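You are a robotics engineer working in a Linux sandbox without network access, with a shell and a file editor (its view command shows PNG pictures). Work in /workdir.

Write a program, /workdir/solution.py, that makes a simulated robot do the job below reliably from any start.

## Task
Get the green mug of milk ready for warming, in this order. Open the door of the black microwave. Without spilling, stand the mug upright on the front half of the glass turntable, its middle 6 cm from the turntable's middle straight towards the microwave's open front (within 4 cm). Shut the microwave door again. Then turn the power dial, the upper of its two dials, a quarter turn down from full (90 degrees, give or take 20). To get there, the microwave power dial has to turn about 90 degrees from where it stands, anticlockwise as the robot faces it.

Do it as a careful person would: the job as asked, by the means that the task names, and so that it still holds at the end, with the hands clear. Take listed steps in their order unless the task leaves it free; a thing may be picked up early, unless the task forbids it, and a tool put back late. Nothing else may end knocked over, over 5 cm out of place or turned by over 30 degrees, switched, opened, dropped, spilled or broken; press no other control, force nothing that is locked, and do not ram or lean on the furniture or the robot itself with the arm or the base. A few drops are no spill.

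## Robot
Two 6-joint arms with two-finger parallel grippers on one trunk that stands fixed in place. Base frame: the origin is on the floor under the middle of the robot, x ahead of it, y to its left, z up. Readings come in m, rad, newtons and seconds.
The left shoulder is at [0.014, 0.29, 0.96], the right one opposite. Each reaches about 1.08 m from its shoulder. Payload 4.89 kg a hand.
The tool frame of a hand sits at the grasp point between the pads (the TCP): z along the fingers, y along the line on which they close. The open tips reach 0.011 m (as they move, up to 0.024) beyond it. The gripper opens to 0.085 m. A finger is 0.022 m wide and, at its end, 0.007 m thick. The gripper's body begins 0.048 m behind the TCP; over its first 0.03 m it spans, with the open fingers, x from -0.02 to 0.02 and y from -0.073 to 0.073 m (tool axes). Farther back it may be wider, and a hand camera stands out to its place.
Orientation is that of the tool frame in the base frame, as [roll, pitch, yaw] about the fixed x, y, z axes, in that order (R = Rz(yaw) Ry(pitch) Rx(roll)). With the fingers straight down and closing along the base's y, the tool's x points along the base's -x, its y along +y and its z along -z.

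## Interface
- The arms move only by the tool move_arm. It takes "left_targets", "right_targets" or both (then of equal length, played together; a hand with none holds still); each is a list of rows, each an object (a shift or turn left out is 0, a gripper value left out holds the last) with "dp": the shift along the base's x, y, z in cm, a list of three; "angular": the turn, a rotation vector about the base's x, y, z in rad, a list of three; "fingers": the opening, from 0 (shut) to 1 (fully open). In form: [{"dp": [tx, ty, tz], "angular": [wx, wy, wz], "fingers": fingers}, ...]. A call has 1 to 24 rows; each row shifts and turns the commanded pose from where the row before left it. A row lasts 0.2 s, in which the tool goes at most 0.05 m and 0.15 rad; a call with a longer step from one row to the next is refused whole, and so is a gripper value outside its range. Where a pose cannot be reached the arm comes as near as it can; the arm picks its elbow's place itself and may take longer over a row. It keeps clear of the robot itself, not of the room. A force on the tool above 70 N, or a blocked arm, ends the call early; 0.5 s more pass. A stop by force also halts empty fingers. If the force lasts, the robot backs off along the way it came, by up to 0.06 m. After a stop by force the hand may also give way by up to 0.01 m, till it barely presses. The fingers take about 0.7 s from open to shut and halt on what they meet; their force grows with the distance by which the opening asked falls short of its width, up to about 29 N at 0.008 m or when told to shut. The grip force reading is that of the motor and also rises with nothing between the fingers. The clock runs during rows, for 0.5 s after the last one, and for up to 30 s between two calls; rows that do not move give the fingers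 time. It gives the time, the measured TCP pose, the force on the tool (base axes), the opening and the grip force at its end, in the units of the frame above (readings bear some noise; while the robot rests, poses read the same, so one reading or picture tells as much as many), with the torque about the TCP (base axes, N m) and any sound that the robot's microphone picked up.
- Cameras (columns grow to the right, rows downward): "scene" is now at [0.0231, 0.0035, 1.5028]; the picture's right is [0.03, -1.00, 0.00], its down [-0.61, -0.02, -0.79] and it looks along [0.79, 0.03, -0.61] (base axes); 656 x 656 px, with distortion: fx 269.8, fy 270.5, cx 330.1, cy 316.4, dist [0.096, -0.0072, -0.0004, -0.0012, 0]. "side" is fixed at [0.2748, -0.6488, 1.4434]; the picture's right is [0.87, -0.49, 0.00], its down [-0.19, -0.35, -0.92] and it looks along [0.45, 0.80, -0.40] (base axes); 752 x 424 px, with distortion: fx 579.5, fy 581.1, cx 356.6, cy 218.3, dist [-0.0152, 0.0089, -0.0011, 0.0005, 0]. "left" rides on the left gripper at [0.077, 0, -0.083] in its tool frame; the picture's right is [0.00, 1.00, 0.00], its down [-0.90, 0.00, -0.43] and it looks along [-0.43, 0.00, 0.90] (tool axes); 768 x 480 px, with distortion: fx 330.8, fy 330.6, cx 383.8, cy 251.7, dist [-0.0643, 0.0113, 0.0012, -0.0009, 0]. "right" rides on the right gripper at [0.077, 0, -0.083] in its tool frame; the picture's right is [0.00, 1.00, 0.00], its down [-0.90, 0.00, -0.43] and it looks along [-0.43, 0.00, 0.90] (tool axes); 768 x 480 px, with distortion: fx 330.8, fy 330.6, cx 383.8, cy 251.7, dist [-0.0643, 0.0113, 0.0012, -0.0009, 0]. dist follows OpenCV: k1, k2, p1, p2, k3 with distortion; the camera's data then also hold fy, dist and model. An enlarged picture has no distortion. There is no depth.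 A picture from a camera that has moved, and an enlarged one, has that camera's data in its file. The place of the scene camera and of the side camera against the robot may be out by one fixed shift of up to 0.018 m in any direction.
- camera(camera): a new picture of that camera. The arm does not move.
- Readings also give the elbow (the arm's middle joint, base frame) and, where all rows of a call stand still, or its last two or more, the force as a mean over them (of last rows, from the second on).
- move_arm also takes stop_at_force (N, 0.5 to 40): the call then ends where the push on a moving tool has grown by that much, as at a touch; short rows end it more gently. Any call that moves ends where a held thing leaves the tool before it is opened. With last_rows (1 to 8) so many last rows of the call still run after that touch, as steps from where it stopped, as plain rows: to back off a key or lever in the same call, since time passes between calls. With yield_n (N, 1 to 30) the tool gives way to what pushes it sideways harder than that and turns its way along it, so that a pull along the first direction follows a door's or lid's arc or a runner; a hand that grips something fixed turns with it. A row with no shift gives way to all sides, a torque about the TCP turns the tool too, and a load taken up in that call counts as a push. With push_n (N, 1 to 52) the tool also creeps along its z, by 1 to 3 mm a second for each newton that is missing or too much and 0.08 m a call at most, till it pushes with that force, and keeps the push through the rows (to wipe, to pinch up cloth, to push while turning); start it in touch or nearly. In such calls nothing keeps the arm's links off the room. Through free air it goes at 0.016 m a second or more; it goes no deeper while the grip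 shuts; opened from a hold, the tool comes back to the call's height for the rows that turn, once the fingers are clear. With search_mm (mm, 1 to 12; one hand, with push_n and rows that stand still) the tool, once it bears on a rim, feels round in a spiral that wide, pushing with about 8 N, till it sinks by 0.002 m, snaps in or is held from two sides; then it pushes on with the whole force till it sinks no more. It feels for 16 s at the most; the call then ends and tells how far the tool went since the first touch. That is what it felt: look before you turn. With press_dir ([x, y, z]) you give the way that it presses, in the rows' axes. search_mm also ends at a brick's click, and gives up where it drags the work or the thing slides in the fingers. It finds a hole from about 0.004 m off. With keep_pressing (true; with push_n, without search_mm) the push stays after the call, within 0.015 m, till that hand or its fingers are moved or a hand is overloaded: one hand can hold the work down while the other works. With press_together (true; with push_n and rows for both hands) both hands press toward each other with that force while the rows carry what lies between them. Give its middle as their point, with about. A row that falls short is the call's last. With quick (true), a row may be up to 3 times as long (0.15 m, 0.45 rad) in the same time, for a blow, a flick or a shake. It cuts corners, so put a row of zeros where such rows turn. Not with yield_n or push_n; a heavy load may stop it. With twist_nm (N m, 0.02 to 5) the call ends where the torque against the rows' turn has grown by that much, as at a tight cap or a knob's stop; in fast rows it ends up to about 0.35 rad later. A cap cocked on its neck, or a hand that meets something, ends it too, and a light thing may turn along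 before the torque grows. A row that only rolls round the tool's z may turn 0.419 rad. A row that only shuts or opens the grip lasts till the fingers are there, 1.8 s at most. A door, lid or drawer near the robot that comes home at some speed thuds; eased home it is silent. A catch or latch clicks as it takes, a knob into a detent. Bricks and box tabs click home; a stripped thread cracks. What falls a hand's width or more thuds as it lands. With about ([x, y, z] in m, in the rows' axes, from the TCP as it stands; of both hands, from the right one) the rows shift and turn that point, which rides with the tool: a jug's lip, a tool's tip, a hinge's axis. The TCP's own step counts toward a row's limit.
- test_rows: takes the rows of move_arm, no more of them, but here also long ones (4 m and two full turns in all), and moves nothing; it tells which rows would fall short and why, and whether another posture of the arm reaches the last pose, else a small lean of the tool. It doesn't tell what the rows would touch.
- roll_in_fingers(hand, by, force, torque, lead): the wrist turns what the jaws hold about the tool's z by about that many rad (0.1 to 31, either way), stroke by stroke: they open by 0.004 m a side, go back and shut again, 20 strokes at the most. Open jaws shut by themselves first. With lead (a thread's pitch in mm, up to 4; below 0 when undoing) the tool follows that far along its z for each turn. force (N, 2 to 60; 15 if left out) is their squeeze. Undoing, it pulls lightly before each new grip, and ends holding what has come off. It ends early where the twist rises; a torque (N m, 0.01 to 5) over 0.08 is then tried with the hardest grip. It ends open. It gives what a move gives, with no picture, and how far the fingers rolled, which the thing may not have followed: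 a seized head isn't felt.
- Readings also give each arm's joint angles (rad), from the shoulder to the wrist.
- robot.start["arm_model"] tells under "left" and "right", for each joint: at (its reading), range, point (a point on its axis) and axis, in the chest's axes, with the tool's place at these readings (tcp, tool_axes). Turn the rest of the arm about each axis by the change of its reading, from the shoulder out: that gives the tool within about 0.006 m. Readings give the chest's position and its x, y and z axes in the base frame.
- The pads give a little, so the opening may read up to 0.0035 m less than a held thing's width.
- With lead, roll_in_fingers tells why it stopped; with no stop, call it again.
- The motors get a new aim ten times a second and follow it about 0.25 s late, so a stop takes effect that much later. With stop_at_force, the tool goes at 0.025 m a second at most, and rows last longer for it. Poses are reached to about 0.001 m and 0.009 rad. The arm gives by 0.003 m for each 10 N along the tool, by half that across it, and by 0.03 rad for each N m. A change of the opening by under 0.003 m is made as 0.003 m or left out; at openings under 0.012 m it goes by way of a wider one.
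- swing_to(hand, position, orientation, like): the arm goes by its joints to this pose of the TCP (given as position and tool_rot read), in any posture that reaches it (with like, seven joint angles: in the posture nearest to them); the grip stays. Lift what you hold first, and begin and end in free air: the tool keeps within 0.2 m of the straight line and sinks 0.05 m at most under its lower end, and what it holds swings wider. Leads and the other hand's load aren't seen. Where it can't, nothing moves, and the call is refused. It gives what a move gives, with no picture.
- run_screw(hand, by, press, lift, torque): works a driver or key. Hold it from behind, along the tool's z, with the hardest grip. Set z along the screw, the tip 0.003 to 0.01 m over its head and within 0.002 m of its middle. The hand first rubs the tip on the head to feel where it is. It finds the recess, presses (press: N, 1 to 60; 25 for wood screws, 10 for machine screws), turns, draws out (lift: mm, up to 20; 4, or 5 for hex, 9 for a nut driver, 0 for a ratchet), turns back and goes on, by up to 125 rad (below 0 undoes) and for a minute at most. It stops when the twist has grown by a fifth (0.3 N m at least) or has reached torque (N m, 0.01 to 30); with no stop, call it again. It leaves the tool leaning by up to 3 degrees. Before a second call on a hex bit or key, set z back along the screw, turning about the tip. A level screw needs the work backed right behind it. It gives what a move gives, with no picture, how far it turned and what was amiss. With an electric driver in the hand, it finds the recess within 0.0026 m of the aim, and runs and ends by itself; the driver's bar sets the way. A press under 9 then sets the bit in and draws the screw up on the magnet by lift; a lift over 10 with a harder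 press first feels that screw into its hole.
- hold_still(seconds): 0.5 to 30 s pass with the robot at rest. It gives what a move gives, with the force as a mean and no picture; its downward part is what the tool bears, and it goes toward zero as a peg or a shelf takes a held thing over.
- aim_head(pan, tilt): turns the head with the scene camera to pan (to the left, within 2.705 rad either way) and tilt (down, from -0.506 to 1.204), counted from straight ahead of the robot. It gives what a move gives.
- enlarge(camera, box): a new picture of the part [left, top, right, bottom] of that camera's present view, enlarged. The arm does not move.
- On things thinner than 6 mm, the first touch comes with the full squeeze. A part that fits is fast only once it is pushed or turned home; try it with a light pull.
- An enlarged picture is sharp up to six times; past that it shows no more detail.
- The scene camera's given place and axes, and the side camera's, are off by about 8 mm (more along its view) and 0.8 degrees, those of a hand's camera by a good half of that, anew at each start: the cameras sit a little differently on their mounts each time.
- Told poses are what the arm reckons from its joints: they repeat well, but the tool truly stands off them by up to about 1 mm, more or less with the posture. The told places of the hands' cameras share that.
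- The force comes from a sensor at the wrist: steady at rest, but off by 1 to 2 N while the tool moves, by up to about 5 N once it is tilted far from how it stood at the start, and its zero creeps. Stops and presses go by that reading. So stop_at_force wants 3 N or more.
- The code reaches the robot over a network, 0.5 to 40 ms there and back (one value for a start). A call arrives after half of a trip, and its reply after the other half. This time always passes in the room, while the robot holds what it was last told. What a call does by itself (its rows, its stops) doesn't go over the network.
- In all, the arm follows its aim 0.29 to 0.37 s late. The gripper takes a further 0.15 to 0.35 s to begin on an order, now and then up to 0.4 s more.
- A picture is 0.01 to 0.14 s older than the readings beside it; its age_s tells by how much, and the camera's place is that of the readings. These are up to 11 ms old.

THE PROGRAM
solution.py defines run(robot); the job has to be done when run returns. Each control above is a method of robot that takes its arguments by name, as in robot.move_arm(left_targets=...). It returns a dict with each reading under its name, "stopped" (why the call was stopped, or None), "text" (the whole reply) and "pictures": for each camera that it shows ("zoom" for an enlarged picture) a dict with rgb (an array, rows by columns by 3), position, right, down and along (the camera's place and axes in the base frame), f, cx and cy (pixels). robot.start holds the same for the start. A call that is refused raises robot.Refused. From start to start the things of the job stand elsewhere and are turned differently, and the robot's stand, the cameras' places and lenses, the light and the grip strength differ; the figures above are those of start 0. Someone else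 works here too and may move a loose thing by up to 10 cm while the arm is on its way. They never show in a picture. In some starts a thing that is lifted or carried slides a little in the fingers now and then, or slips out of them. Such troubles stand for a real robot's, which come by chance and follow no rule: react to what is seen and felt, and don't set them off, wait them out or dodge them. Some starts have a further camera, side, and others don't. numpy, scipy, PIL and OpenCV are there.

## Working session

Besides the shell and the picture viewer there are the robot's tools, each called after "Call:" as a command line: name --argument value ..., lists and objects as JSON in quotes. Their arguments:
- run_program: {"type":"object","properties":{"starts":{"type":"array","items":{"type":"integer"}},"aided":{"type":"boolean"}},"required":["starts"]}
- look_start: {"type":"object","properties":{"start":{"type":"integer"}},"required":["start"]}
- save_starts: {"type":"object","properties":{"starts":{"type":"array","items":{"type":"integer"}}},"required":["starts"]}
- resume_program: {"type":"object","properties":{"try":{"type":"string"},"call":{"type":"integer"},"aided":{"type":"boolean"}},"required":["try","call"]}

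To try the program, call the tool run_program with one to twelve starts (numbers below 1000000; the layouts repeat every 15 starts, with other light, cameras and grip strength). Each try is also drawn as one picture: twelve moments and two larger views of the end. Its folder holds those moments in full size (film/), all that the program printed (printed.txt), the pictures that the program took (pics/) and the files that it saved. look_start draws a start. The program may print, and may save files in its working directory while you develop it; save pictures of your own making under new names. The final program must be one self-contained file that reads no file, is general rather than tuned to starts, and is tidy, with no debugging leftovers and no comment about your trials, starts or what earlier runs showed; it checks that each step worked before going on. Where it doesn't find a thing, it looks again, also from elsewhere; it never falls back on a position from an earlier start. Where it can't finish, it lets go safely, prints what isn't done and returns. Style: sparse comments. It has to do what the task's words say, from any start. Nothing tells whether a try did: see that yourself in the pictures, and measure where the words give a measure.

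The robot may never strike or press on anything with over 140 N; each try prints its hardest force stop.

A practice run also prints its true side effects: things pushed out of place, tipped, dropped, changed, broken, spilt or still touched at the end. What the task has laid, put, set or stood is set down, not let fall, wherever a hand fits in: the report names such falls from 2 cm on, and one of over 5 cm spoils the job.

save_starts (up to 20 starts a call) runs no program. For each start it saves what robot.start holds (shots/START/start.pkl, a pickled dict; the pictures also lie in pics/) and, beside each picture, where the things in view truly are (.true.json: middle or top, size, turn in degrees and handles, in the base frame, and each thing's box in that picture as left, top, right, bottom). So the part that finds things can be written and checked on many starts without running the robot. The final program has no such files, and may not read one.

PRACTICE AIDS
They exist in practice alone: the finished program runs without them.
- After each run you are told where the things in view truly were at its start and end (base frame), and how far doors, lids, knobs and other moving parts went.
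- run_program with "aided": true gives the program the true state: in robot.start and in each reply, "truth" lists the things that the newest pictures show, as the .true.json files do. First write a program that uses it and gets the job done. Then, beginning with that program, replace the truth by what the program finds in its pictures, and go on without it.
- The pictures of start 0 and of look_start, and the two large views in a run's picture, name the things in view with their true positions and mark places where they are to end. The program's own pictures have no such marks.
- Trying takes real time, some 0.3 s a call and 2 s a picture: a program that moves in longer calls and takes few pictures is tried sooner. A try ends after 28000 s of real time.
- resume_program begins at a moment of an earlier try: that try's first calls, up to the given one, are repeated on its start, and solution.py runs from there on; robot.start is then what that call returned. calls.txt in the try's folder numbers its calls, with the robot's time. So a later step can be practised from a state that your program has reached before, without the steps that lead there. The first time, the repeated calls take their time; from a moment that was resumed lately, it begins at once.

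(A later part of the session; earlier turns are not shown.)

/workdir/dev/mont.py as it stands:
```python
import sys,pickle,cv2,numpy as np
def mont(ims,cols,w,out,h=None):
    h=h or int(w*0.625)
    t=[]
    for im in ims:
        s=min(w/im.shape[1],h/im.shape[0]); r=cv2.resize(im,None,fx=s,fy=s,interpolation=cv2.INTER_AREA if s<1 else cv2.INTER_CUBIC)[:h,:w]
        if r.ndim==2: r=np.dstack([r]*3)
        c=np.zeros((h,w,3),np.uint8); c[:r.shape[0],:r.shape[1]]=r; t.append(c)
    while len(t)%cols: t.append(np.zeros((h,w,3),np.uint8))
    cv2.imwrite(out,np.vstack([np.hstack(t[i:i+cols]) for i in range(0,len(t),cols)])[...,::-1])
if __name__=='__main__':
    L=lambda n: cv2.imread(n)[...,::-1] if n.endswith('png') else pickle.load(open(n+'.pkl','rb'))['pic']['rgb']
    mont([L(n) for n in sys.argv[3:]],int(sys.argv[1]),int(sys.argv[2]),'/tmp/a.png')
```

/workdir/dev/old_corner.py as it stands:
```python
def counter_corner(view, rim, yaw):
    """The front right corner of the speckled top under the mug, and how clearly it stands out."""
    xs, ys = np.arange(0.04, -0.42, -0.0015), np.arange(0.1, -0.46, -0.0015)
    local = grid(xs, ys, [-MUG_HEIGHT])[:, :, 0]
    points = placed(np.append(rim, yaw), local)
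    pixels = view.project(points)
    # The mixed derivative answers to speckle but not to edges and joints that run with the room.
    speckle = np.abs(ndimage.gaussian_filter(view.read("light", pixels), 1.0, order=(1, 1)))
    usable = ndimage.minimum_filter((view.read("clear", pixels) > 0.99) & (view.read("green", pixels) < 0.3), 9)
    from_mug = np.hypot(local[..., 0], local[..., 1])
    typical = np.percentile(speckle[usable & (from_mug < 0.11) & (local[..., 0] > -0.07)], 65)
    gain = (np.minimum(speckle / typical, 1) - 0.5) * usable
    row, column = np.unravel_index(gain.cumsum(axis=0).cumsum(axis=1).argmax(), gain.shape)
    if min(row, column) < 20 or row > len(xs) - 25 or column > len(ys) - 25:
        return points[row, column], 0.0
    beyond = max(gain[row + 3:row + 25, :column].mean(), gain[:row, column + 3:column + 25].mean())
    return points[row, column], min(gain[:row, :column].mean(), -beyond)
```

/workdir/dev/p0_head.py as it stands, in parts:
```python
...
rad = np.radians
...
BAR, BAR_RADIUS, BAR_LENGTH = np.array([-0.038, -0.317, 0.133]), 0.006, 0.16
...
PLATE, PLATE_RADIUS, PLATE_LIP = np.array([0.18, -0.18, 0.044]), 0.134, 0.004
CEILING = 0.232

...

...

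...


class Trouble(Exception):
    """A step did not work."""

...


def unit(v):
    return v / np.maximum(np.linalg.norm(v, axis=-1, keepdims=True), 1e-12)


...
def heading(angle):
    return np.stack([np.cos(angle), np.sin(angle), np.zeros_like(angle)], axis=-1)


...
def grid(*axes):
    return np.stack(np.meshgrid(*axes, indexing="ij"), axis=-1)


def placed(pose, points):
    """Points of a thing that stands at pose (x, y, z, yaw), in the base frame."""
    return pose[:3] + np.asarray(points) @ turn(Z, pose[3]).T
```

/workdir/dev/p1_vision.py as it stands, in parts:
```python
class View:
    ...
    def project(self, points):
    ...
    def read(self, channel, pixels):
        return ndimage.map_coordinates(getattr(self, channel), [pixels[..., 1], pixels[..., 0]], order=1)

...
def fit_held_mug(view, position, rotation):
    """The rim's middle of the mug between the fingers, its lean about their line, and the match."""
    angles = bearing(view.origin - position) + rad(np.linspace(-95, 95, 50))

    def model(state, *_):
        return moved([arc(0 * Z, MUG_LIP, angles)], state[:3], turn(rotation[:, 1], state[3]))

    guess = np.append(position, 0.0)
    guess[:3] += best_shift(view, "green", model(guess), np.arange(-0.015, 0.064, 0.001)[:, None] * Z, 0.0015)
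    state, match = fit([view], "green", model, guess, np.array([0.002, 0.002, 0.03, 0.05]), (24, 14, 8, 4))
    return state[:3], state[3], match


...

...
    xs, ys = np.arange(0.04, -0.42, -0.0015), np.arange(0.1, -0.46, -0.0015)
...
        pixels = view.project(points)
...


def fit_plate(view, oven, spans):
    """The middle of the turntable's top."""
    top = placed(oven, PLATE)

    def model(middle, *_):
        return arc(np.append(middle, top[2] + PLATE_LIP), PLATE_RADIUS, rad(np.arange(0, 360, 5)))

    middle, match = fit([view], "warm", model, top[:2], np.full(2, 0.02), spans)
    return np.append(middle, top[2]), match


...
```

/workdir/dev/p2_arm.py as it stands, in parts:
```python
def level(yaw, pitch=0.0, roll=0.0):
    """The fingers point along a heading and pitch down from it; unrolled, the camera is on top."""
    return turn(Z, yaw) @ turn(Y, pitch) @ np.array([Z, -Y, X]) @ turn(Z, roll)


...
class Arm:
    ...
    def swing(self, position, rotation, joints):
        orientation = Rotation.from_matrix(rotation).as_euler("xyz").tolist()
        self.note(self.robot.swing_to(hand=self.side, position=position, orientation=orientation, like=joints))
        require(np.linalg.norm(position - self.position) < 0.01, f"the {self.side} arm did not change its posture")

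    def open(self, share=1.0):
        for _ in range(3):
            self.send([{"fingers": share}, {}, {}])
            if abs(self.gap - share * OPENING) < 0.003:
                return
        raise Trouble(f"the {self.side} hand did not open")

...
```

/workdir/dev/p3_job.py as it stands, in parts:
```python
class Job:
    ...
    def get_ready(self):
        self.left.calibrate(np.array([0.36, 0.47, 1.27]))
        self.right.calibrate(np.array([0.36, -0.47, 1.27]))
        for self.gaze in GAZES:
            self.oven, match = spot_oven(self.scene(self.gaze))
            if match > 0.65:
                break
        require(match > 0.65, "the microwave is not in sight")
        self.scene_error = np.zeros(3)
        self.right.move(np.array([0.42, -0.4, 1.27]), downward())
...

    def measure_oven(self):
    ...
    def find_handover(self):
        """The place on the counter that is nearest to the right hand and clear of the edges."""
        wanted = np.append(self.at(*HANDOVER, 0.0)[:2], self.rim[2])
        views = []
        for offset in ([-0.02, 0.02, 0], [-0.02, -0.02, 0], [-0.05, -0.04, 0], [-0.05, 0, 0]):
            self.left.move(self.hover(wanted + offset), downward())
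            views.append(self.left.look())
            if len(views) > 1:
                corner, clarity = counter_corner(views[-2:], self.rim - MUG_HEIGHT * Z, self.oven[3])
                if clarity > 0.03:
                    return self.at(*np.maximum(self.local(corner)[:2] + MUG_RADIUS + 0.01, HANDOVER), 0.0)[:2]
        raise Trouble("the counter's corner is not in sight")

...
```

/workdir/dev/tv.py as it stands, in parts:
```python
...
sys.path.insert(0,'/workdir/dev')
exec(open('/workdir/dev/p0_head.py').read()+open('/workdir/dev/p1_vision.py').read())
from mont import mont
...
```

```bash
cd /workdir/dev; python3 - <<'E'
s=open('p0_head.py').read()
if 'HANDOVER' not in s:
    s=s.replace('''CEILING = 0.232

PAD_TIP, PAD_HALF, OPENING = 0.0115, 0.0097, 0.085
''','''CEILING = 0.232

# Places of the work in that frame. The lane runs along the front, just clear of bar and dials.
LANE = -0.135
LOOKOUT, GATE, ASIDE = (-0.13, -0.36, 0.162), (-0.15, -0.12, 0.172), (-0.13, -0.46, 0.13)
HANDOVER, APPROACH = (-0.111, 0.13), rad(30)
REST = (-0.088, -0.445)
BAR_GRIP = BAR + [-0.002, 0.001, 0.031]
# The mug's axis goes a little farther forward than 6 cm, since its handle points to the back.
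PLATE_OFFSET = 0.069

PAD_TIP, PAD_HALF, OPENING, HAND_TOP = 0.0115, 0.0097, 0.085, 0.114
HAND_CORNERS = np.array([[0.105, 0.03, -0.083], [0.105, -0.03, -0.083], [0, 0.075, -0.06], [0, -0.075, -0.06]])
LEFT_SHOULDER, STANDBY = np.array([0.014, 0.29, 0.96]), np.array([0.42, 0.5, 1.25])
GAZES = [(0.1, 0.6), (0.5, 0.6), (-0.3, 0.6)]

TOP_GRIP, SIDE_GRIP, LIFT, DIAL_OPENING = 0.027, 0.046, 0.019, 0.62
BRISK, GENTLE, CREEP, TOUCH = 0.18, 0.09, 0.02, 0.005
ROW_TIME, ROW_TURN, MAX_ROWS = 0.2, 0.12, 24
GIVE = 1.2e-4
''')
    s=s.replace('''def unit(v):''','''def require(condition, complaint):
    if not condition:
        raise Trouble(complaint)


def unit(v):''')
    open('p0_head.py','w').write(s)
s=open('p1_vision.py').read()
if 'def counter_corner(view, rim' in s:
    open('old_corner.py','w').write(s[s.index('def counter_corner'):s.index('def fit_plate')])
    s=s[:s.index('def counter_corner')]+'''def counter_corner(views, foot, yaw):
    """The front right corner of the top under the mug: up to there two views of its grain agree."""
    xs, ys = np.arange(0.04, -0.42, -0.0015), np.arange(0.1, -0.46, -0.0015)
    points = placed(np.append(foot, yaw), grid(xs, ys, [0.0])[:, :, 0])
    agreement, usable = 1.0, True
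    for view in views:
        pixels = view.project(points)
        # The mixed derivative answers to grain but not to edges and joints that run with the room.
        agreement = agreement * np.sign(ndimage.gaussian_filter(view.read("light", pixels), 1.5, order=(1, 1)))
        usable = usable & (view.read("clear", pixels) > 0.99) & (view.read("green", pixels) < 0.3)
    gain = (agreement - 0.25) * ndimage.minimum_filter(usable, 9)
    front, side = np.unravel_index(gain.cumsum(axis=0).cumsum(axis=1).argmax(), gain.shape)
    return points[front, side], gain[max(front - 60, 0):front + 1, max(side - 60, 0):side + 1].sum() / 3600


'''+s[s.index('def fit_plate'):]
    s=s.replace('np.arange(-0.015, 0.056, 0.001)','np.arange(-0.015, 0.064, 0.001)')
    open('p1_vision.py','w').write(s)
s=open('p3_job.py').read()
s=s.replace('''        self.right.swing(*WRIST_FLIP[0])
        self.right.swing(*WRIST_FLIP[1])
''','''        # The right wrist flips over, so that the hand can point ahead all along the microwave's front.
        self.right.swing([0.44, -0.18, 1.33], level(*rad([77, 10, -53])), [-0.41, -0.38, 0, 1.72, 0.56, 0.25, -0.16])
        self.right.swing([0.55, -0.4, 1.27], level(0.0), [-0.49, -0.44, 0, 1.95, -0.07, -1.08, 0])
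''').replace('clarity > CLARITY','clarity > 0.03')
open('p3_job.py','w').write(s)
E
cat > dbg.py <<'E'


# ---- development wrapper ----
import builtins, pickle, time, functools
np.set_printoptions(precision=4, suppress=True, linewidth=200)
def _log(*a):
    with open('log.txt', 'a') as f: builtins.print(*a, file=f)
def print(*a):
    builtins.print(*a); _log('!!!', *a)
class _Proxy:
    def __init__(self, robot):
        self._r, self.start, self.Refused, self._n, self._last = robot, robot.start, robot.Refused, 0, robot.start
    def __getattr__(self, name):
        def call(**kw):
            self._n += 1
            r = getattr(self._r, name)(**kw)
            if name in ('camera', 'enlarge'):
                pic = list(r['pictures'].values())[0]
                pickle.dump({'pic': {k: v for k, v in pic.items() if k != 'rgb'}, 'truth': r.get('truth'), 'read': {k: v for k, v in self._last.items() if k != 'pictures'}}, open(f'{self._n:03d}.pkl', 'wb'))
                m = [t for t in r.get('truth') or [] if t['name'] == 'mug']
                _log(f'  #{self._n}', name, kw, *[('TRUE', np.array(t['centre'])[:2] - 0.019 * heading(rad(t['yaw']))[:2], t['foot_top_z'], t['yaw'], t['tilt']) for t in m])
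            elif name == 'test_rows':
                _log(f'  #{self._n} test', r['text'][:150])
            else:
                self._last = r
                s = 'left' if 'left_targets' in kw else 'right'
                extra = [l[:170] for l in r['text'].split('\n') if not l.startswith(('left_', 'right_', 'chest', 'head ', 't:')) and 'joints allow' not in l]
                _log(f'  #{self._n}', name[:4], s[0], 't', r['t'], r[s + '_position'], 'F', r[s + '_contact_force'], 'gap', r[s + '_finger_gap'], *extra)
            return r
        return call
def _traced(f, name):
    @functools.wraps(f)
    def g(*a, **k):
        t = time.process_time(); r = f(*a, **k); _log('     ', name, r, f'{time.process_time() - t:.1f}s'); return r
    return g
for _n in ('camera_error', 'fit_oven', 'fit_mug', 'fit_held_mug', 'green_spots', 'handle_bearing', 'counter_corner', 'fit_plate', 'fit_dial', 'rib_angle', 'fit_door'):
    globals()[_n] = _traced(globals()[_n], _n)
def _entered(f, name):
    def g(self, *a, **k):
        _log(name, *a); return f(self, *a, **k)
    return g
for _n, _f in list(vars(Job).items()):
    if callable(_f) and _n not in ('__init__', 'at', 'local', 'hover', 'bar_pose', 'bar_force', 'scene', 'enlarged'):
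        setattr(Job, _n, _entered(_f, _n))
_run = run
def run(robot):
    _run(_Proxy(robot))
E
cat > mk.sh <<'E'
#!/bin/bash
cd /workdir/dev; cat p0_head.py p1_vision.py p2_arm.py p3_job.py "$@" > ../solution.py; python3 -m py_compile ../solution.py && wc -l ../solution.py; rm -rf ../__pycache__
E
chmod +x mk.sh; bash mk.sh dbg.py
```

```text
963 ../solution.py
```

Call:
run_program --starts '[0,1,3,6]' --aided true

```text
start 0: the program ran to its end; ended at 236 s after 139 calls; force stops 0; side effects: none; picture: runs/006_start0/film.png
truly, at the start (base frame, m): microwave door middle [0.838, -0.044, 0.991], turned to 0.0 degrees (shut 0.0, open 100.0); mug middle [0.755, 0.35, 0.957], turned 107.0 degrees; microwave plate top [1.004, -0.052, 0.902], turned -90.0 degrees; microwave power dial middle [0.81, -0.273, 1.044], turned to 180.0 degrees (shut 0.0, open 180.0)
truly, at the end (base frame, m): microwave door middle [0.838, -0.044, 0.991], turned to -0.0 degrees (shut 0.0, open 100.0); mug middle [0.952, -0.055, 0.949], turned -1.0 degrees; microwave plate top [1.004, -0.052, 0.902], turned -90.0 degrees; microwave power dial middle [0.81, -0.273, 1.044], turned to 89.7 degrees (shut 0.0, open 180.0); microwave timer dial middle [0.81, -0.273, 0.947], turned to 0.0 degrees (shut 0.0, open 300.0); microwave turntable middle [1.004, -0.052, 0.898], turned to 0.0 degrees (shut 0.0, open 90.0)
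truly, parts that move: microwave door turns from 0 (shut) to 100 (open) degrees: 0 at the start, 0 to 90.1 on the way, -0 at the end; microwave power dial turns from 0 (shut) to 180 (open) degrees: 180 at the start, 89.7 to 180 on the way, 89.7 at the end; microwave timer dial turns from 0 (shut) to 300 (open) degrees: 0 at the start, 0 to 0 on the way, 0 at the end; microwave turntable turns from 0 (shut) to 90 (open) degrees: 0 at the start, 0 to 0 on the way, 0 at the end; kettle switch turns from 0 (shut) to 14 (open) degrees: 0 at the start, 0 to 0 on the way, 0 at the end; kettle lid turns from 0 (shut) to 82 (open) degrees: -0 at the start, -0 to -0 on the way, -0 at the end
solution.py:956: UserWarning: Gimbal lock detected. Setting third angle to zero since it is not possible to uniquely determine all angles.
  _log(name, *a); return f(self, *a, **k)
The mug is in the microwave, the door is shut and the power is turned down.

start 1: the program ran to its end; ended at 229 s after 127 calls; force stops 0; side effects: none; picture: runs/006_start1/film.png
truly, at the start (base frame, m): microwave door middle [0.838, -0.044, 0.991], turned to 0.0 degrees (shut 0.0, open 100.0); mug middle [0.81, 0.41, 0.957], turned 164.0 degrees; microwave plate top [1.004, -0.052, 0.902], turned -90.0 degrees; microwave power dial middle [0.811, -0.273, 1.044], turned to 180.0 degrees (shut 0.0, open 180.0)
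truly, at the end (base frame, m): microwave door middle [0.838, -0.044, 0.991], turned to 0.0 degrees (shut 0.0, open 100.0); mug middle [0.948, -0.052, 0.949], turned 0.0 degrees; microwave plate top [1.004, -0.052, 0.902], turned -90.0 degrees; microwave power dial middle [0.811, -0.273, 1.044], turned to 89.7 degrees (shut 0.0, open 180.0); microwave timer dial middle [0.811, -0.273, 0.947], turned to 0.0 degrees (shut 0.0, open 300.0); microwave turntable middle [1.004, -0.052, 0.898], turned to -0.0 degrees (shut 0.0, open 90.0)
truly, parts that move: microwave door turns from 0 (shut) to 100 (open) degrees: 0 at the start, 0 to 89.9 on the way, 0 at the end; microwave power dial turns from 0 (shut) to 180 (open) degrees: 180 at the start, 89.7 to 180 on the way, 89.7 at the end; microwave timer dial turns from 0 (shut) to 300 (open) degrees: 0 at the start, 0 to 0 on the way, 0 at the end; microwave turntable turns from 0 (shut) to 90 (open) degrees: 0 at the start, 0 to 0 on the way, -0 at the end; kettle lid turns from 0 (shut) to 82 (open) degrees: -0 at the start, -0 to -0 on the way, -0 at the end; kettle switch turns from 0 (shut) to 14 (open) degrees: 0 at the start, 0 to 0 on the way, 0 at the end
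solution.py:956: UserWarning: Gimbal lock detected. Setting third angle to zero since it is not possible to uniquely determine all angles.
  _log(name, *a); return f(self, *a, **k)
The mug is in the microwave, the door is shut and the power is turned down.

start 3: the program ran to its end; ended at 222 s after 127 calls; force stops 0; side effects: none; picture: runs/006_start3/film.png
truly, at the start (base frame, m): microwave door middle [0.688, -0.194, 0.991], turned to 0.0 degrees (shut 0.0, open 100.0); mug middle [0.617, 0.269, 0.957], turned 174.0 degrees; microwave power dial middle [0.66, -0.423, 1.044], turned to 180.0 degrees (shut 0.0, open 180.0); microwave timer dial middle [0.66, -0.423, 0.947], turned to 0.0 degrees (shut 0.0, open 300.0)
truly, at the end (base frame, m): microwave door middle [0.688, -0.194, 0.991], turned to -0.0 degrees (shut 0.0, open 100.0); mug middle [0.797, -0.202, 0.949], turned 0.0 degrees; microwave plate top [0.854, -0.202, 0.902], turned -90.0 degrees; microwave power dial middle [0.66, -0.423, 1.044], turned to 89.6 degrees (shut 0.0, open 180.0); microwave timer dial middle [0.66, -0.423, 0.947], turned to 0.0 degrees (shut 0.0, open 300.0); colander middle [0.688, 0.518, 0.972], turned 100.0 degrees; microwave turntable middle [0.854, -0.202, 0.898], turned to -0.1 degrees (shut 0.0, open 90.0)
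truly, parts that move: microwave door turns from 0 (shut) to 100 (open) degrees: 0 at the start, 0 to 90 on the way, -0 at the end; microwave power dial turns from 0 (shut) to 180 (open) degrees: 180 at the start, 89.6 to 180 on the way, 89.6 at the end; microwave timer dial turns from 0 (shut) to 300 (open) degrees: 0 at the start, 0 to 0 on the way, 0 at the end; microwave turntable turns from 0 (shut) to 90 (open) degrees: 0 at the start, -0.1 to 0 on the way, -0.1 at the end; kettle lid turns from 0 (shut) to 82 (open) degrees: -0 at the start, -0 to -0 on the way, -0 at the end; kettle switch turns from 0 (shut) to 14 (open) degrees: 0 at the start, 0 to 0 on the way, 0 at the end
solution.py:956: UserWarning: Gimbal lock detected. Setting third angle to zero since it is not possible to uniquely determine all angles.
  _log(name, *a); return f(self, *a, **k)
The mug is in the microwave, the door is shut and the power is turned down.

start 6: the program ran to its end; ended at 206 s after 126 calls; force stops 0; side effects: none; picture: runs/006_start6/film.png
truly, at the start (base frame, m): microwave door middle [0.888, 0.006, 0.991], turned to 0.0 degrees (shut 0.0, open 100.0); mug middle [0.846, 0.379, 0.957], turned 18.0 degrees; microwave power dial middle [0.86, -0.223, 1.044], turned to 180.0 degrees (shut 0.0, open 180.0); microwave timer dial middle [0.86, -0.223, 0.947], turned to 0.0 degrees (shut 0.0, open 300.0)
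truly, at the end (base frame, m): microwave door middle [0.888, 0.006, 0.991], turned to -0.0 degrees (shut 0.0, open 100.0); mug middle [1.003, -0.002, 0.949], turned 1.0 degrees; microwave plate top [1.054, -0.002, 0.902], turned -90.0 degrees; microwave power dial middle [0.86, -0.223, 1.044], turned to 89.7 degrees (shut 0.0, open 180.0); microwave timer dial middle [0.86, -0.223, 0.947], turned to 0.0 degrees (shut 0.0, open 300.0); microwave turntable middle [1.054, -0.002, 0.898], turned to 0.0 degrees (shut 0.0, open 90.0)
truly, parts that move: microwave door turns from 0 (shut) to 100 (open) degrees: 0 at the start, 0 to 89.5 on the way, -0 at the end; microwave power dial turns from 0 (shut) to 180 (open) degrees: 180 at the start, 89.7 to 180 on the way, 89.7 at the end; microwave timer dial turns from 0 (shut) to 300 (open) degrees: 0 at the start, 0 to 0 on the way, 0 at the end; microwave turntable turns from 0 (shut) to 90 (open) degrees: 0 at the start, 0 to 0 on the way, 0 at the end; kettle switch turns from 0 (shut) to 14 (open) degrees: 0 at the start, 0 to 0 on the way, 0 at the end; kettle lid turns from 0 (shut) to 82 (open) degrees: -0 at the start, -0 to -0 on the way, -0 at the end
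solution.py:956: UserWarning: Gimbal lock detected. Setting third angle to zero since it is not possible to uniquely determine all angles.
  _log(name, *a); return f(self, *a, **k)
The mug is in the microwave, the door is shut and the power is turned down.
```

```bash
cd /workdir; sed -e 's/np.float64//g; s/array//g' runs/006_start0/log.txt | cut -c1-175
```

```text
get_ready
  #1 move l t 3.1 [0.3595, 0.4707, 1.27] F [2.0, 0.7, -0.4] gap 0.0851
  #2 camera {'camera': 'left'} ('TRUE', ([0.7606, 0.3318]), [0.91, 1.005], 107.0, 0)
      camera_error (([-0.0023, -0.001 ,  0.0067]), (1.0)) 0.2s
  #3 move r t 6.4 [0.3607, -0.4705, 1.2698] F [1.2, -0.7, -1.2] gap 0.0851
  #4 camera {'camera': 'right'} ('TRUE', ([0.7606, 0.3318]), [0.91, 1.005], 107.0, 0)
      camera_error (([ 0.0011, -0.0032, -0.0103]), (1.0)) 0.2s
  #5 aim_ r t 7.7 [0.3607, -0.4704, 1.2698] F [0.9, -1.4, -1.0] gap 0.0851
  #6 camera {'camera': 'scene'} ('TRUE', ([0.7606, 0.3318]), [0.91, 1.005], 107.0, 0)
      fit_oven (([ 0.8162,  0.1233,  0.8707, -0.0049]), (0.9766355140186916)) 0.1s
  #7 move r t 10.6 [0.4193, -0.4002, 1.2694] F [-0.2, -0.4, -0.7] gap 0.0851
  #8 swin r t 12.9 [0.44, -0.1798, 1.3296] F [-0.2, 1.7, -3.7] gap 0.0851
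  #9 swin r t 15.2 [0.5498, -0.4002, 1.2696] F [-0.1, 4.0, -1.4] gap 0.0851
measure_oven
  #10 move r t 18.0 [0.6849, -0.2354, 1.0331] F [-1.1, 4.4, -1.7] gap 0.0851
  #11 camera {'camera': 'right'} ('TRUE', ([0.7606, 0.3318]), [0.91, 1.005], 107.0, 0)
  #12 move r t 20.5 [0.6649, 0.0033, 1.0427] F [0.2, 4.5, -1.8] gap 0.0851
  #13 camera {'camera': 'right'} ('TRUE', ([0.7606, 0.3318]), [0.91, 1.005], 107.0, 0)
      fit_oven (([0.8233, 0.1281, 0.8583, 0.0003]), (0.7753623188405797)) 0.3s
      fit_door ((-0.0004447935510924628), (0.975)) 0.0s
fetch_mug
  #14 move r t 22.1 [0.674, 0.0082, 1.0306] F [-1.0, 3.8, -1.2] gap 0.0851
survey_mug
mug_guesses
  #15 move l t 24.4 [0.4208, 0.4996, 1.2499] F [-0.3, 0.5, 0.0] gap 0.0851
  #16 aim_ r t 25.4 [0.6741, 0.0081, 1.0307] F [-0.4, 3.6, -1.7] gap 0.0851
  #17 camera {'camera': 'scene'} ('TRUE', ([0.7606, 0.3318]), [0.91, 1.005], 107.0, 0)
      green_spots [([0.7639, 0.3325, 1.0189])] 0.0s
  #18 enlarge {'camera': 'scene', 'box': [180, 232, 331, 383]} ('TRUE', ([0.7606, 0.3318]), [0.91, 1.005], 107.0, 0)
      green_spots [([0.7235, 0.3156, 1.0464])] 0.0s
      fit_mug (([0.7576, 0.3279, 1.0155]), (0.9358974358974359)) 0.0s
  #19 move l t 28.5 [0.6572, 0.3275, 1.2156] F [-1.1, 0.1, -0.9] gap 0.0851
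  #20 camera {'camera': 'left'} ('TRUE', ([0.7606, 0.3318]), [0.91, 1.005], 107.0, 0)
      fit_mug (([0.759 , 0.3319, 0.9982]), (0.7254901960784313)) 0.2s
      handle_bearing 1.8151424220741026 0.0s
find_handover
  #21 move l t 30.4 [0.6918, 0.278, 1.1984] F [0.0, 0.6, -1.0] gap 0.0851
  #22 camera {'camera': 'left'} ('TRUE', ([0.7606, 0.3318]), [0.91, 1.005], 107.0, 0)
  #23 move l t 32.0 [0.6923, 0.2384, 1.198] F [-0.4, 0.9, -1.1] gap 0.0851
  #24 camera {'camera': 'left'} ('TRUE', ([0.7606, 0.3318]), [0.91, 1.005], 107.0, 0)
      counter_corner (([0.6551, 0.1919, 0.9032]), np.float32(0.391875)) 0.0s
plan_shift 1.8151424220741026 0.5239372899535155
  #25 test every row is in reach
shift_mug 1.8151424220741026 -0.5235987755982988 -1.8148039077188858 0.0
  #26 move l t 33.8 [0.659, 0.3321, 1.1985] F [0.0, 0.7, -1.7] gap 0.0851
  #27 move l t 37.0 [0.7589, 0.3321, 1.0429] F [0.1, 0.6, -0.1] gap 0.0851
  #28 camera {'camera': 'left'} ('TRUE', ([0.7606, 0.3318]), [0.91, 1.005], 107.0, 0)
      fit_mug (([0.7577, 0.3344, 1.0053]), (0.6372549019607843)) 0.1s
      handle_bearing 1.8151424220741026 0.0s
  #29 move l t 38.4 [0.7586, 0.3339, 1.026] F [0.4, 0.4, -0.8] gap 0.0851
  #30 move l t 41.8 [0.7569, 0.3342, 0.9777] F [0.2, 0.5, 0.1] gap 0.0851
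rim_in_left_hand
  #31 camera {'camera': 'left'} ('TRUE', ([0.7606, 0.3318]), [0.91, 1.005], 107.0, 0)
      fit_mug (([0.7584, 0.3348, 1.0042]), (0.8627450980392157)) 0.0s
  #32 move l t 43.7 [0.7569, 0.3342, 0.978] F [1.0, 0.8, 1.3] gap 0.0788
  #33 move l t 45.8 [0.7569, 0.334, 0.9963] F [0.4, 0.8, -5.4] gap 0.0788
rim_in_left_hand
  #34 camera {'camera': 'left'} ('TRUE', ([0.7596, 0.3318]), [0.928, 1.023], 107.0, 0)
      fit_mug (([0.758 , 0.3347, 1.0228]), (0.8409090909090909)) 0.0s
  #35 move l t 47.9 [0.7127, 0.2583, 0.9965] F [0.7, 0.5, -4.5] gap 0.0788
  #36 move l t 50.1 [0.7113, 0.2584, 0.9966] F [0.8, 0.2, -5.2] gap 0.0788
  #37 move l t 52.3 [0.7133, 0.2581, 0.9962] F [0.0, 0.6, -4.8] gap 0.0788
  #38 move l t 53.3 [0.7133, 0.2581, 0.9961] F [0.1, 0.4, -4.5] gap 0.0788
  #39 move l t 58.5 [0.7127, 0.2585, 0.9783] F [0.3, 0.4, -3.0] gap 0.0788 stopped in row 22 (left hand): the force on the tool changed by as much as was asked; the commanded 
  #40 move l t 59.7 [0.7128, 0.2581, 0.9782] F [0.3, 1.0, -0.8] gap 0.0788
  #41 move l t 61.3 [0.7126, 0.2579, 0.9772] F [0.2, 0.4, -0.9] gap 0.0851
  #42 move l t 62.5 [0.7126, 0.2579, 0.9771] F [0.1, 0.3, -0.6] gap 0.0851
  #43 move l t 64.6 [0.713, 0.2578, 1.0503] F [0.0, 0.6, -1.2] gap 0.0851
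survey_mug
mug_guesses
  #44 move l t 68.8 [0.6118, 0.2576, 1.2061] F [0.0, 0.0, -1.3] gap 0.0851
  #45 camera {'camera': 'left'} ('TRUE', ([0.7111, 0.2547]), [0.91, 1.005], 33.0, 0)
      fit_mug (([0.7119, 0.2541, 0.9976]), (0.7647058823529411)) 0.2s
      handle_bearing 0.48869219055841207 0.0s
  #46 move l t 71.8 [0.4201, 0.5, 1.2499] F [-0.2, 0.7, -0.9] gap 0.0851
embrace_mug 0.5239372899535155 0.025
  #47 move r t 75.3 [0.6343, 0.2085, 0.9637] F [0.4, 3.7, -3.2] gap 0.0851
  #48 camera {'camera': 'right'} ('TRUE', ([0.7111, 0.2547]), [0.91, 1.005], 33.0, 0)
      fit_mug (([0.7139, 0.257 , 1.004 ]), (0.9615384615384616)) 0.0s
  #49 move r t 76.8 [0.6621, 0.2276, 0.955] F [0.1, 4.1, -3.2] gap 0.0851
  #50 move r t 80.8 [0.7143, 0.2575, 0.9552] F [-0.4, 3.8, -3.0] gap 0.0851
lift_mug
mug_sits_well
  #51 camera {'camera': 'right'} ('TRUE', ([0.7111, 0.2547]), [0.91, 1.005], 33.0, 0)
      fit_held_mug (([0.7101, 0.2552, 1.0044]), (-0.0314642474909482), (0.92)) 0.0s
  #52 move r t 82.2 [0.7144, 0.2575, 0.9553] F [-0.5, 3.9, -2.9] gap 0.0851
  #53 move r t 84.0 [0.7142, 0.2575, 0.9554] F [-1.1, 3.1, -3.2] gap 0.0768
  #54 move r t 86.0 [0.7143, 0.2575, 0.9743] F [0.3, 3.5, -7.6] gap 0.0768
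mug_sits_well
  #55 camera {'camera': 'right'} ('TRUE', ([0.7121, 0.2547]), [0.929, 1.024], 33.0, 0)
      fit_held_mug (([0.7104, 0.2548, 1.0235]), (-0.030283524794951708), (0.84)) 0.0s
park_mug
mug_sits_well
  #56 camera {'camera': 'right'} ('TRUE', ([0.7121, 0.2547]), [0.929, 1.024], 33.0, 0)
      fit_held_mug (([0.7104, 0.2548, 1.0233]), (-0.03615277158165536), (0.9)) 0.0s
carry -0.135 -0.04 0.06997718090552572 0.17453292519943295
  #57 move r t 89.3 [0.6882, 0.0878, 0.9748] F [-0.3, 4.5, -5.7] gap 0.0796
mug_sits_well
  #58 camera {'camera': 'right'} ('TRUE', ([0.6892, 0.09  ]), [0.903, 1.01], 9.0, 6)
      fit_held_mug (([0.6815, 0.0863, 1.0027]), (0.06669758998746819), (0.46)) 0.0s
carry -0.135 -0.12 0.011
  #59 move r t 91.5 [0.6878, 0.0084, 0.9357] F [-0.4, 5.1, -5.6] gap 0.0796
carry -0.135 -0.445 0.011
  #60 move r t 96.3 [0.6886, -0.316, 0.9358] F [-0.3, 5.1, -5.4] gap 0.0775
mug_sits_well
  #61 camera {'camera': 'right'} ('TRUE', ([ 0.69  , -0.3157]), [0.864, 0.966], -1.0, 3)
      fit_held_mug (([ 0.6872, -0.3172,  0.9634]), (0.040348223429574365), (0.92)) 0.0s
rest_mug
carry -0.135 -0.445 0.011
  #62 move r t 97.6 [0.6881, -0.3172, 0.9367] F [-0.5, 4.7, -5.8] gap 0.0775
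  #63 move r t 101.0 [0.7354, -0.317, 0.937] F [-1.2, 4.1, -5.9] gap 0.0775
  #64 move r t 102.0 [0.7353, -0.3169, 0.937] F [-1.2, 4.1, -6.0] gap 0.0775
  #65 move r t 106.8 [0.7353, -0.3172, 0.9197] F [0.5, 3.7, -4.3] gap 0.0775 stopped in row 21 (right hand): the force on the tool changed by as much as was asked; the command
  #66 move r t 108.0 [0.7354, -0.3171, 0.9196] F [0.8, 4.5, -1.2] gap 0.0775
  #67 move r t 109.6 [0.7354, -0.3174, 0.9188] F [0.2, 4.6, -1.7] gap 0.0851
lift_mug
mug_sits_well
  #68 camera {'camera': 'right'} ('TRUE', ([ 0.738 , -0.3173]), [0.85, 0.945], 1.0, 0)
      fit_held_mug (([ 0.7368, -0.3165,  0.9459]), (-0.014546039478904184), (1.0)) 0.0s
  #69 move r t 111.9 [0.7357, -0.3176, 0.8972] F [0.3, 4.4, -1.3] gap 0.0851
  #70 move r t 114.0 [0.7357, -0.3173, 0.8974] F [0.1, 3.8, 1.5] gap 0.0764
  #71 move r t 116.0 [0.735, -0.3172, 0.9157] F [-0.4, 4.3, -5.6] gap 0.0764
mug_sits_well
  #72 camera {'camera': 'right'} ('TRUE', ([ 0.738, -0.318]), [0.868, 0.963], 0.0, 0)
      fit_held_mug (([ 0.7367, -0.3177,  0.9634]), (-0.01804376763988253), (1.0)) 0.0s
carry -0.135 -0.445 0.011
  #73 move r t 117.8 [0.689, -0.3167, 0.9168] F [0.5, 5.3, -6.2] gap 0.0764
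open_door
take_bar
  #74 move l t 122.4 [0.6242, -0.1144, 1.1988] F [-0.1, 1.9, -2.1] gap 0.0851
  #75 move l t 124.2 [0.6232, -0.1145, 1.1992] F [0.3, 1.6, -2.4] gap 0.0431
  #76 move l t 127.3 [0.7334, -0.1641, 1.0794] F [-0.1, 0.8, -2.2] gap 0.0428
  #77 camera {'camera': 'left'} ('TRUE', ([ 0.692, -0.318]), [0.869, 0.965], 0.0, 1)
      fit_door ((-0.005228819626252743), (0.875)) 0.0s
  #78 move l t 128.8 [0.7509, -0.1725, 1.0572] F [-0.2, 1.3, -2.0] gap 0.0428
  #79 move l t 132.4 [0.7837, -0.187, 1.0227] F [0.1, 1.5, -2.9] gap 0.0431
  #80 move l t 134.4 [0.7835, -0.1875, 1.0226] F [-1.0, -1.6, -2.7] gap 0.0116
swing_door 0.06981317007977318 0.006981317007977318
  #81 move l t 137.3 [0.7616, -0.184, 1.0227] F [0.0, -0.3, -2.9] gap 0.0116
swing_door 1.5707963267948966 0.06981317007977318
  #82 move l t 138.7 [0.6861, -0.1588, 1.0227] F [1.1, 1.6, -2.3] gap 0.0116
  #83 move l t 140.1 [0.6191, -0.116, 1.0226] F [2.1, 1.7, -2.6] gap 0.0116
  #84 move l t 141.6 [0.5652, -0.0577, 1.0226] F [3.6, 2.3, -2.4] gap 0.0116
  #85 move l t 143.1 [0.5273, 0.012, 1.0227] F [2.2, 2.2, -2.4] gap 0.0116
  #86 move l t 144.5 [0.5076, 0.0887, 1.023] F [3.8, 2.2, -2.3] gap 0.0116
  #87 move l t 146.2 [0.508, 0.1689, 1.0229] F [4.0, 1.5, -1.9] gap 0.0116
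find_plate
  #88 aim_ r t 147.2 [0.6886, -0.3166, 0.9167] F [-0.9, 4.4, -6.0] gap 0.0764
  #89 camera {'camera': 'scene'} ('TRUE', ([ 0.691, -0.318]), [0.869, 0.965], 0.0, 1)
  #90 enlarge {'camera': 'scene', 'box': [290, 203, 478, 390]} ('TRUE', ([ 0.691, -0.318]), [0.869, 0.965], 0.0, 1)
      fit_plate (([ 1.0006, -0.0533,  0.9023]), (0.9583333333333334)) 0.0s
load_mug
mug_sits_well
  #91 camera {'camera': 'right'} ('TRUE', ([ 0.691, -0.318]), [0.869, 0.965], 0.0, 1)
      fit_held_mug (([ 0.6906, -0.3163,  0.9636]), (-0.030679965955992143), (0.8)) 0.0s
carry -0.135 -0.18146677489474497 0.011
  #92 move r t 151.5 [0.6883, -0.0525, 0.9164] F [-0.6, 4.4, -5.0] gap 0.0764
carry -0.088 -0.18146677489474497 0.011
  #93 move r t 153.2 [0.7359, -0.0537, 0.9176] F [-0.6, 4.3, -5.7] gap 0.0764
carry -0.06 -0.18146677489474497 0.06300000000000003
  #94 move r t 155.0 [0.7634, -0.0533, 0.9701] F [-0.1, 4.4, -7.0] gap 0.0764
mug_sits_well
  #95 camera {'camera': 'right'} ('TRUE', ([ 0.766 , -0.0537]), [0.923, 1.018], -1.0, 0)
      fit_held_mug (([ 0.7653, -0.0534,  1.0167]), (-0.0333177194046246), (0.82)) 0.0s
  #96 move r t 156.7 [0.8134, -0.0537, 0.9691] F [-0.9, 4.2, -5.2] gap 0.0764
  #97 move r t 160.7 [0.8715, -0.0532, 0.9695] F [-0.4, 3.9, -5.7] gap 0.0764
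  #98 move r t 164.7 [0.9303, -0.0532, 0.9695] F [-1.8, 3.6, -5.5] gap 0.0764
  #99 move r t 165.8 [0.9303, -0.0531, 0.9695] F [-1.8, 3.4, -5.5] gap 0.0764
  #100 move r t 170.8 [0.9303, -0.0534, 0.9501] F [0.3, 3.6, -4.7] gap 0.0764
  #101 move r t 172.4 [0.9306, -0.0536, 0.9493] F [0.5, 4.7, -3.7] gap 0.0764 stopped in row 5 (right hand): the force on the tool changed by as much as was asked; the command
  #102 move r t 173.6 [0.9306, -0.0536, 0.9492] F [0.0, 4.9, -1.7] gap 0.0764
  #103 move r t 175.2 [0.9308, -0.0536, 0.9481] F [-0.8, 4.4, -0.4] gap 0.0851
  #104 move r t 177.2 [0.8402, -0.053, 0.9489] F [-0.4, 4.3, -1.2] gap 0.0851
  #105 camera {'camera': 'right'} ('TRUE', ([ 0.933 , -0.0547]), [0.902, 0.997], -1.0, 0)
      fit_mug (([ 0.9361, -0.0544,  0.9965]), (0.782051282051282)) 0.0s
  #106 move r t 180.2 [0.6885, -0.0521, 0.9695] F [-0.5, 4.4, -1.8] gap 0.0851
  #107 move r t 182.8 [0.6928, -0.3326, 0.9883] F [-0.5, 4.5, -1.9] gap 0.0851
shut_door
swing_door 0.06981317007977318 0.06981317007977318
  #108 move l t 184.2 [0.5075, 0.0897, 1.0228] F [0.6, 2.6, -2.1] gap 0.0116
  #109 move l t 185.7 [0.5268, 0.0129, 1.0227] F [0.0, 2.3, -2.6] gap 0.0116
  #110 move l t 187.1 [0.565, -0.0574, 1.0227] F [-1.5, 0.6, -2.6] gap 0.0116
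  #111 move l t 188.5 [0.6191, -0.1158, 1.0227] F [-1.4, 0.3, -2.0] gap 0.0116
  #112 move l t 190.1 [0.6858, -0.1588, 1.0226] F [-0.6, 0.5, -2.6] gap 0.0116
  #113 move l t 191.6 [0.7611, -0.1838, 1.0228] F [-1.0, -2.5, -2.1] gap 0.0116
swing_door 0.026179938779914945 0.008726646259971648
  #114 move l t 193.4 [0.7723, -0.186, 1.0226] F [-11.0, 1.7, -2.4] gap 0.0116
swing_door 0.019198621771937627 0.008726646259971648
  #115 move l t 194.2 [0.7731, -0.1861, 1.0227] F [-14.1, 3.0, -2.7] gap 0.0116
swing_door 0.01221730476396031 0.008726646259971648
  #116 move l t 195.0 [0.7741, -0.1865, 1.0228] F [-18.4, 5.7, -2.6] gap 0.0116
swing_door 0.005235987755982992 0.008726646259971648
  #117 move l t 195.9 [0.7759, -0.1867, 1.023] F [-18.6, 2.3, -2.3] gap 0.0116
swing_door -0.0017453292519943268 0.008726646259971648
  #118 move l t 196.7 [0.7781, -0.1869, 1.0227] F [-17.3, 2.3, -2.2] gap 0.0116
swing_door -0.008726646259971646 0.008726646259971648
  #119 move l t 197.5 [0.7803, -0.1872, 1.0227] F [-16.9, 1.8, -2.4] gap 0.0116 heard: click
swing_door -0.013962634015954635 0.008726646259971648
  #120 move l t 198.3 [0.7817, -0.1874, 1.0227] F [-19.2, 2.5, -2.3] gap 0.0116
swing_door 0.0 0.008726646259971648
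  #121 move l t 199.4 [0.7818, -0.1874, 1.0227] F [-5.5, -1.8, -2.5] gap 0.0116
leave_bar
  #122 move l t 201.6 [0.7818, -0.1874, 1.0227] F [-0.8, 1.3, -2.8] gap 0.0424
  #123 move l t 203.7 [0.7339, -0.1613, 1.0813] F [-0.4, 1.1, -2.1] gap 0.0424
  #124 move l t 205.7 [0.6235, -0.1121, 1.2] F [0.2, 1.1, -3.0] gap 0.0424
  #125 move l t 210.3 [0.4201, 0.4995, 1.2507] F [0.9, 0.9, -0.6] gap 0.0424
  #126 move r t 212.5 [0.6847, -0.2357, 1.0329] F [-0.3, 4.4, -1.3] gap 0.0851
  #127 camera {'camera': 'right'} ('TRUE', ([ 0.933 , -0.0547]), [0.902, 0.997], -1.0, 0)
      fit_door ((-0.003343634620077677), (0.975)) 0.0s
turn_dial
  #128 move r t 214.4 [0.6847, -0.2358, 1.0328] F [-0.5, 4.2, -1.4] gap 0.0532
read_dial
  #129 move r t 216.3 [0.7329, -0.2737, 1.0439] F [-0.3, 5.0, -2.4] gap 0.0532
  #130 camera {'camera': 'right'} ('TRUE', ([ 0.933 , -0.0547]), [0.902, 0.997], -1.0, 0)
      fit_dial (([ 0.8051, -0.2735,  1.0431]), (0.9333333333333333)) 0.0s
      rib_angle -0.013268037 0.0s
  #131 move r t 217.7 [0.7607, -0.273, 1.0439] F [-0.4, 3.7, -2.3] gap 0.0532
  #132 move r t 220.6 [0.7953, -0.274, 1.0427] F [-1.1, 3.4, -1.4] gap 0.0532
  #133 move r t 222.6 [0.7947, -0.2727, 1.0424] F [0.2, 9.6, -1.3] gap 0.0388
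  #134 move r t 226.4 [0.7942, -0.2737, 1.0434] F [-3.8, 8.1, 1.0] gap 0.0388 heard: click
  #135 move r t 228.5 [0.7941, -0.2737, 1.0434] F [-0.8, 5.0, -1.5] gap 0.0528
  #136 move r t 230.3 [0.7348, -0.2741, 1.0426] F [-0.3, 4.2, -1.4] gap 0.0528
read_dial
  #137 move r t 234.1 [0.7335, -0.2738, 1.0435] F [-0.2, 4.2, -1.8] gap 0.0528
  #138 camera {'camera': 'right'} ('TRUE', ([ 0.933 , -0.0547]), [0.902, 0.997], -1.0, 0)
      fit_dial (([ 0.8051, -0.2736,  1.0427]), (0.8888888888888888)) 0.0s
      rib_angle -1.5631421 0.0s
  #139 move r t 235.8 [0.6835, -0.2746, 1.0436] F [0.2, 5.0, -1.0] gap 0.0528
!!! The mug is in the microwave, the door is shut and the power is turned down.
```

```bash
cd /workdir; cat > dev/summ.py <<'E'
import sys,re,numpy as np
from numpy import array
for d in sys.argv[1:]:
    L=open(d+'/log.txt').read().split('\n'); out={}; tro=[]; pos=None; hang=[]; n=''; mx={}; sec=''; true=''
    for l in L:
        m=re.match(r'\s+#(\d+)',l)
        if m: n=m.group(1)
        if re.match(r'(fetch_mug|park_mug|open_door|load_mug|shut_door|turn_dial)',l): sec=l.split()[0][:5]
        m=re.match(r'\s+#\d+ \w+ (\w) t \S+ (\[.*?\]) F (\[.*?\]) gap \S+(.*)',l)
        if m:
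            if m.group(1)=='r': pos=eval(m.group(2))
            mx[sec]=max(mx.get(sec,0),round(np.linalg.norm(eval(m.group(3)))))
            e=m.group(4).strip()
            if e and 'as was asked' not in e and e!='heard: click': tro.append('#'+n+' '+e[:110])
        m=re.match(r'\s+(camera_error|fit_\w+|counter_corner) (.*) \S+s$',l)
        if m:
            v=eval(m.group(2)); out.setdefault(m.group(1).replace('fit_','')[:6],[]).append(int(100*v[-1]))
            if m.group(1)=='fit_held_mug': hang.append(f'{1000*(pos[2]-v[0][2]+0.095):.0f}/{np.degrees(v[1]):.0f}')
        if l.startswith('!!!') and 'is turned down' not in l: tro.append('#'+n+l[3:])
    print(d.split('/')[-1],' '.join(f'{k}:'+','.join(map(str,v)) for k,v in out.items())); print('   hang',' '.join(hang),'| F',*[f'{k}{v}' for k,v in mx.items() if k])
    for t in tro: print('   ',t)
E
python3 dev/summ.py runs/006*; sed -e 's/np.float64//g; s/array//g' runs/006_start1/log.txt | cut -c1-175 | sed -n '/^lift_mug/,/^open_door/p'; cd runs/006_start0; ls pics | head -50 | tr '\n' ' '; python3 ../../dev/mont.py 2 700 pics/055_right.png pics/058_right.png pics/061_right.png pics/095_right.png
```

```text
006_start0 camera:100,100 oven:97,77 door:97,87,97 mug:93,72,63,86,84,76,96,78 counte:39 held_m:92,84,90,46,92,100,100,80,82 plate:95 dial:93,88
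   hang 46/-2 46/-2 46/-2 67/4 67/2 68/-1 47/-1 48/-2 48/-2 | F fetch8 park_8 open_7 load_8 shut_19 turn_10
006_start1 camera:100,100 oven:97,63 door:97,80,97 mug:87,72,67,80,77,76,84,76 counte:51 held_m:94,94,94,98,100,96,90 plate:98 dial:93,88
   hang 44/-2 46/-2 46/-2 52/-0 52/-0 52/-0 52/-1 | F fetch7 park_7 open_7 load_7 shut_10 turn_7
006_start3 camera:100,98 oven:90,73 door:97,85,100 mug:93,73,73,83,87,78,91,70 counte:46 held_m:100,100,100,100,100,98,96 plate:84 dial:93,86
   hang 46/-1 46/-1 46/-1 46/-1 46/-1 46/-1 48/-1 | F fetch5 park_6 open_6 load_6 shut_12 turn_6
006_start6 camera:100,100 oven:97,71 door:100,77,100 mug:92,73,69,89,89,75,87,80 counte:27 held_m:100,98,100,100,100,100,96 plate:100 dial:93,88
   hang 46/-1 46/-1 46/-1 50/1 53/2 53/2 53/1 | F fetch4 park_3 open_7 load_4 shut_9 turn_7
lift_mug
mug_sits_well
  #52 camera {'camera': 'right'} ('TRUE', ([0.7105, 0.2555]), [0.91, 1.005], 30.0, 0)
      fit_held_mug (([0.7111, 0.2563, 1.0066]), (-0.031858687957545095), (0.94)) 0.0s
  #53 move r t 91.2 [0.715, 0.2578, 0.9581] F [1.1, 6.1, 0.1] gap 0.0851
  #54 move r t 93.3 [0.7148, 0.2578, 0.9581] F [1.1, 6.6, 0.3] gap 0.0763
  #55 move r t 95.4 [0.715, 0.2579, 0.9765] F [1.2, 5.7, -4.1] gap 0.0763
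mug_sits_well
  #56 camera {'camera': 'right'} ('TRUE', ([0.7114, 0.2558]), [0.929, 1.024], 29.0, 0)
      fit_held_mug (([0.7111, 0.2561, 1.0252]), (-0.02917614578902692), (0.94)) 0.0s
park_mug
mug_sits_well
  #57 camera {'camera': 'right'} ('TRUE', ([0.7114, 0.2558]), [0.929, 1.024], 29.0, 0)
      fit_held_mug (([0.7111, 0.2561, 1.0253]), (-0.0314169862245435), (0.94)) 0.0s
carry -0.135 -0.04 0.07231301286098257 0.17453292519943295
  #58 move r t 98.7 [0.6892, 0.0888, 0.9773] F [1.0, 6.6, -2.9] gap 0.0763
mug_sits_well
  #59 camera {'camera': 'right'} ('TRUE', ([0.6843, 0.0877]), [0.923, 1.02], 10.0, 1)
      fit_held_mug (([0.6832, 0.0883, 1.0205]), (-0.00708497110800114), (0.98)) 0.0s
carry -0.135 -0.12 0.011
  #60 move r t 101.2 [0.6882, 0.0083, 0.9208] F [1.2, 6.1, -2.4] gap 0.0763
carry -0.135 -0.445 0.011
  #61 move r t 106.1 [0.6885, -0.3166, 0.9208] F [0.5, 6.1, -3.3] gap 0.0763
mug_sits_well
  #62 camera {'camera': 'right'} ('TRUE', ([ 0.683, -0.317]), [0.867, 0.963], 0.0, 1)
      fit_held_mug (([ 0.6828, -0.316 ,  0.9639]), (-0.006073574651574941), (1.0)) 0.0s
open_door
000_left.json 000_left.png 000_right.json 000_right.png 000_scene.json 000_scene.png 000_side.json 000_side.png 002_left.json 002_left.png 005_right.json 005_right.png 007_scene.json 007_scene.png 014_right.json 014_right.png 016_right.json 016_right.png 021_scene.json 021_scene.png 022_zoom.json 022_zoom.png 024_left.json 024_left.png 026_left.json 026_left.png 029_left.json 029_left.png 033_left.json 033_left.png 037_left.json 037_left.png 041_left.json 041_left.png 055_left.json 055_left.png 059_right.json 059_right.png 063_right.json 063_right.png 068_right.json 068_right.png 069_right.json 069_right.png 071_right.json 071_right.png 075_right.json 075_right.png 084_right.json 084_right.png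 [ WARN:0@0.010] global loadsave.cpp:275 findDecoder imread_('pics/055_right.png'): can't open/read file: check file path/integrity
Traceback (most recent call last):
  File "/workdir/runs/006_start0/../../dev/mont.py", line 13, in <module>
    mont([L(n) for n in sys.argv[3:]],int(sys.argv[1]),int(sys.argv[2]),'/tmp/a.png')
          ~^^^
  File "/workdir/runs/006_start0/../../dev/mont.py", line 12, in <lambda>
    L=lambda n: cv2.imread(n)[...,::-1] if n.endswith('png') else pickle.load(open(n+'.pkl','rb'))['pic']['rgb']
                ~~~~~~~~~~~~~^^^^^^^^^^
TypeError: 'NoneType' object is not subscriptable
```

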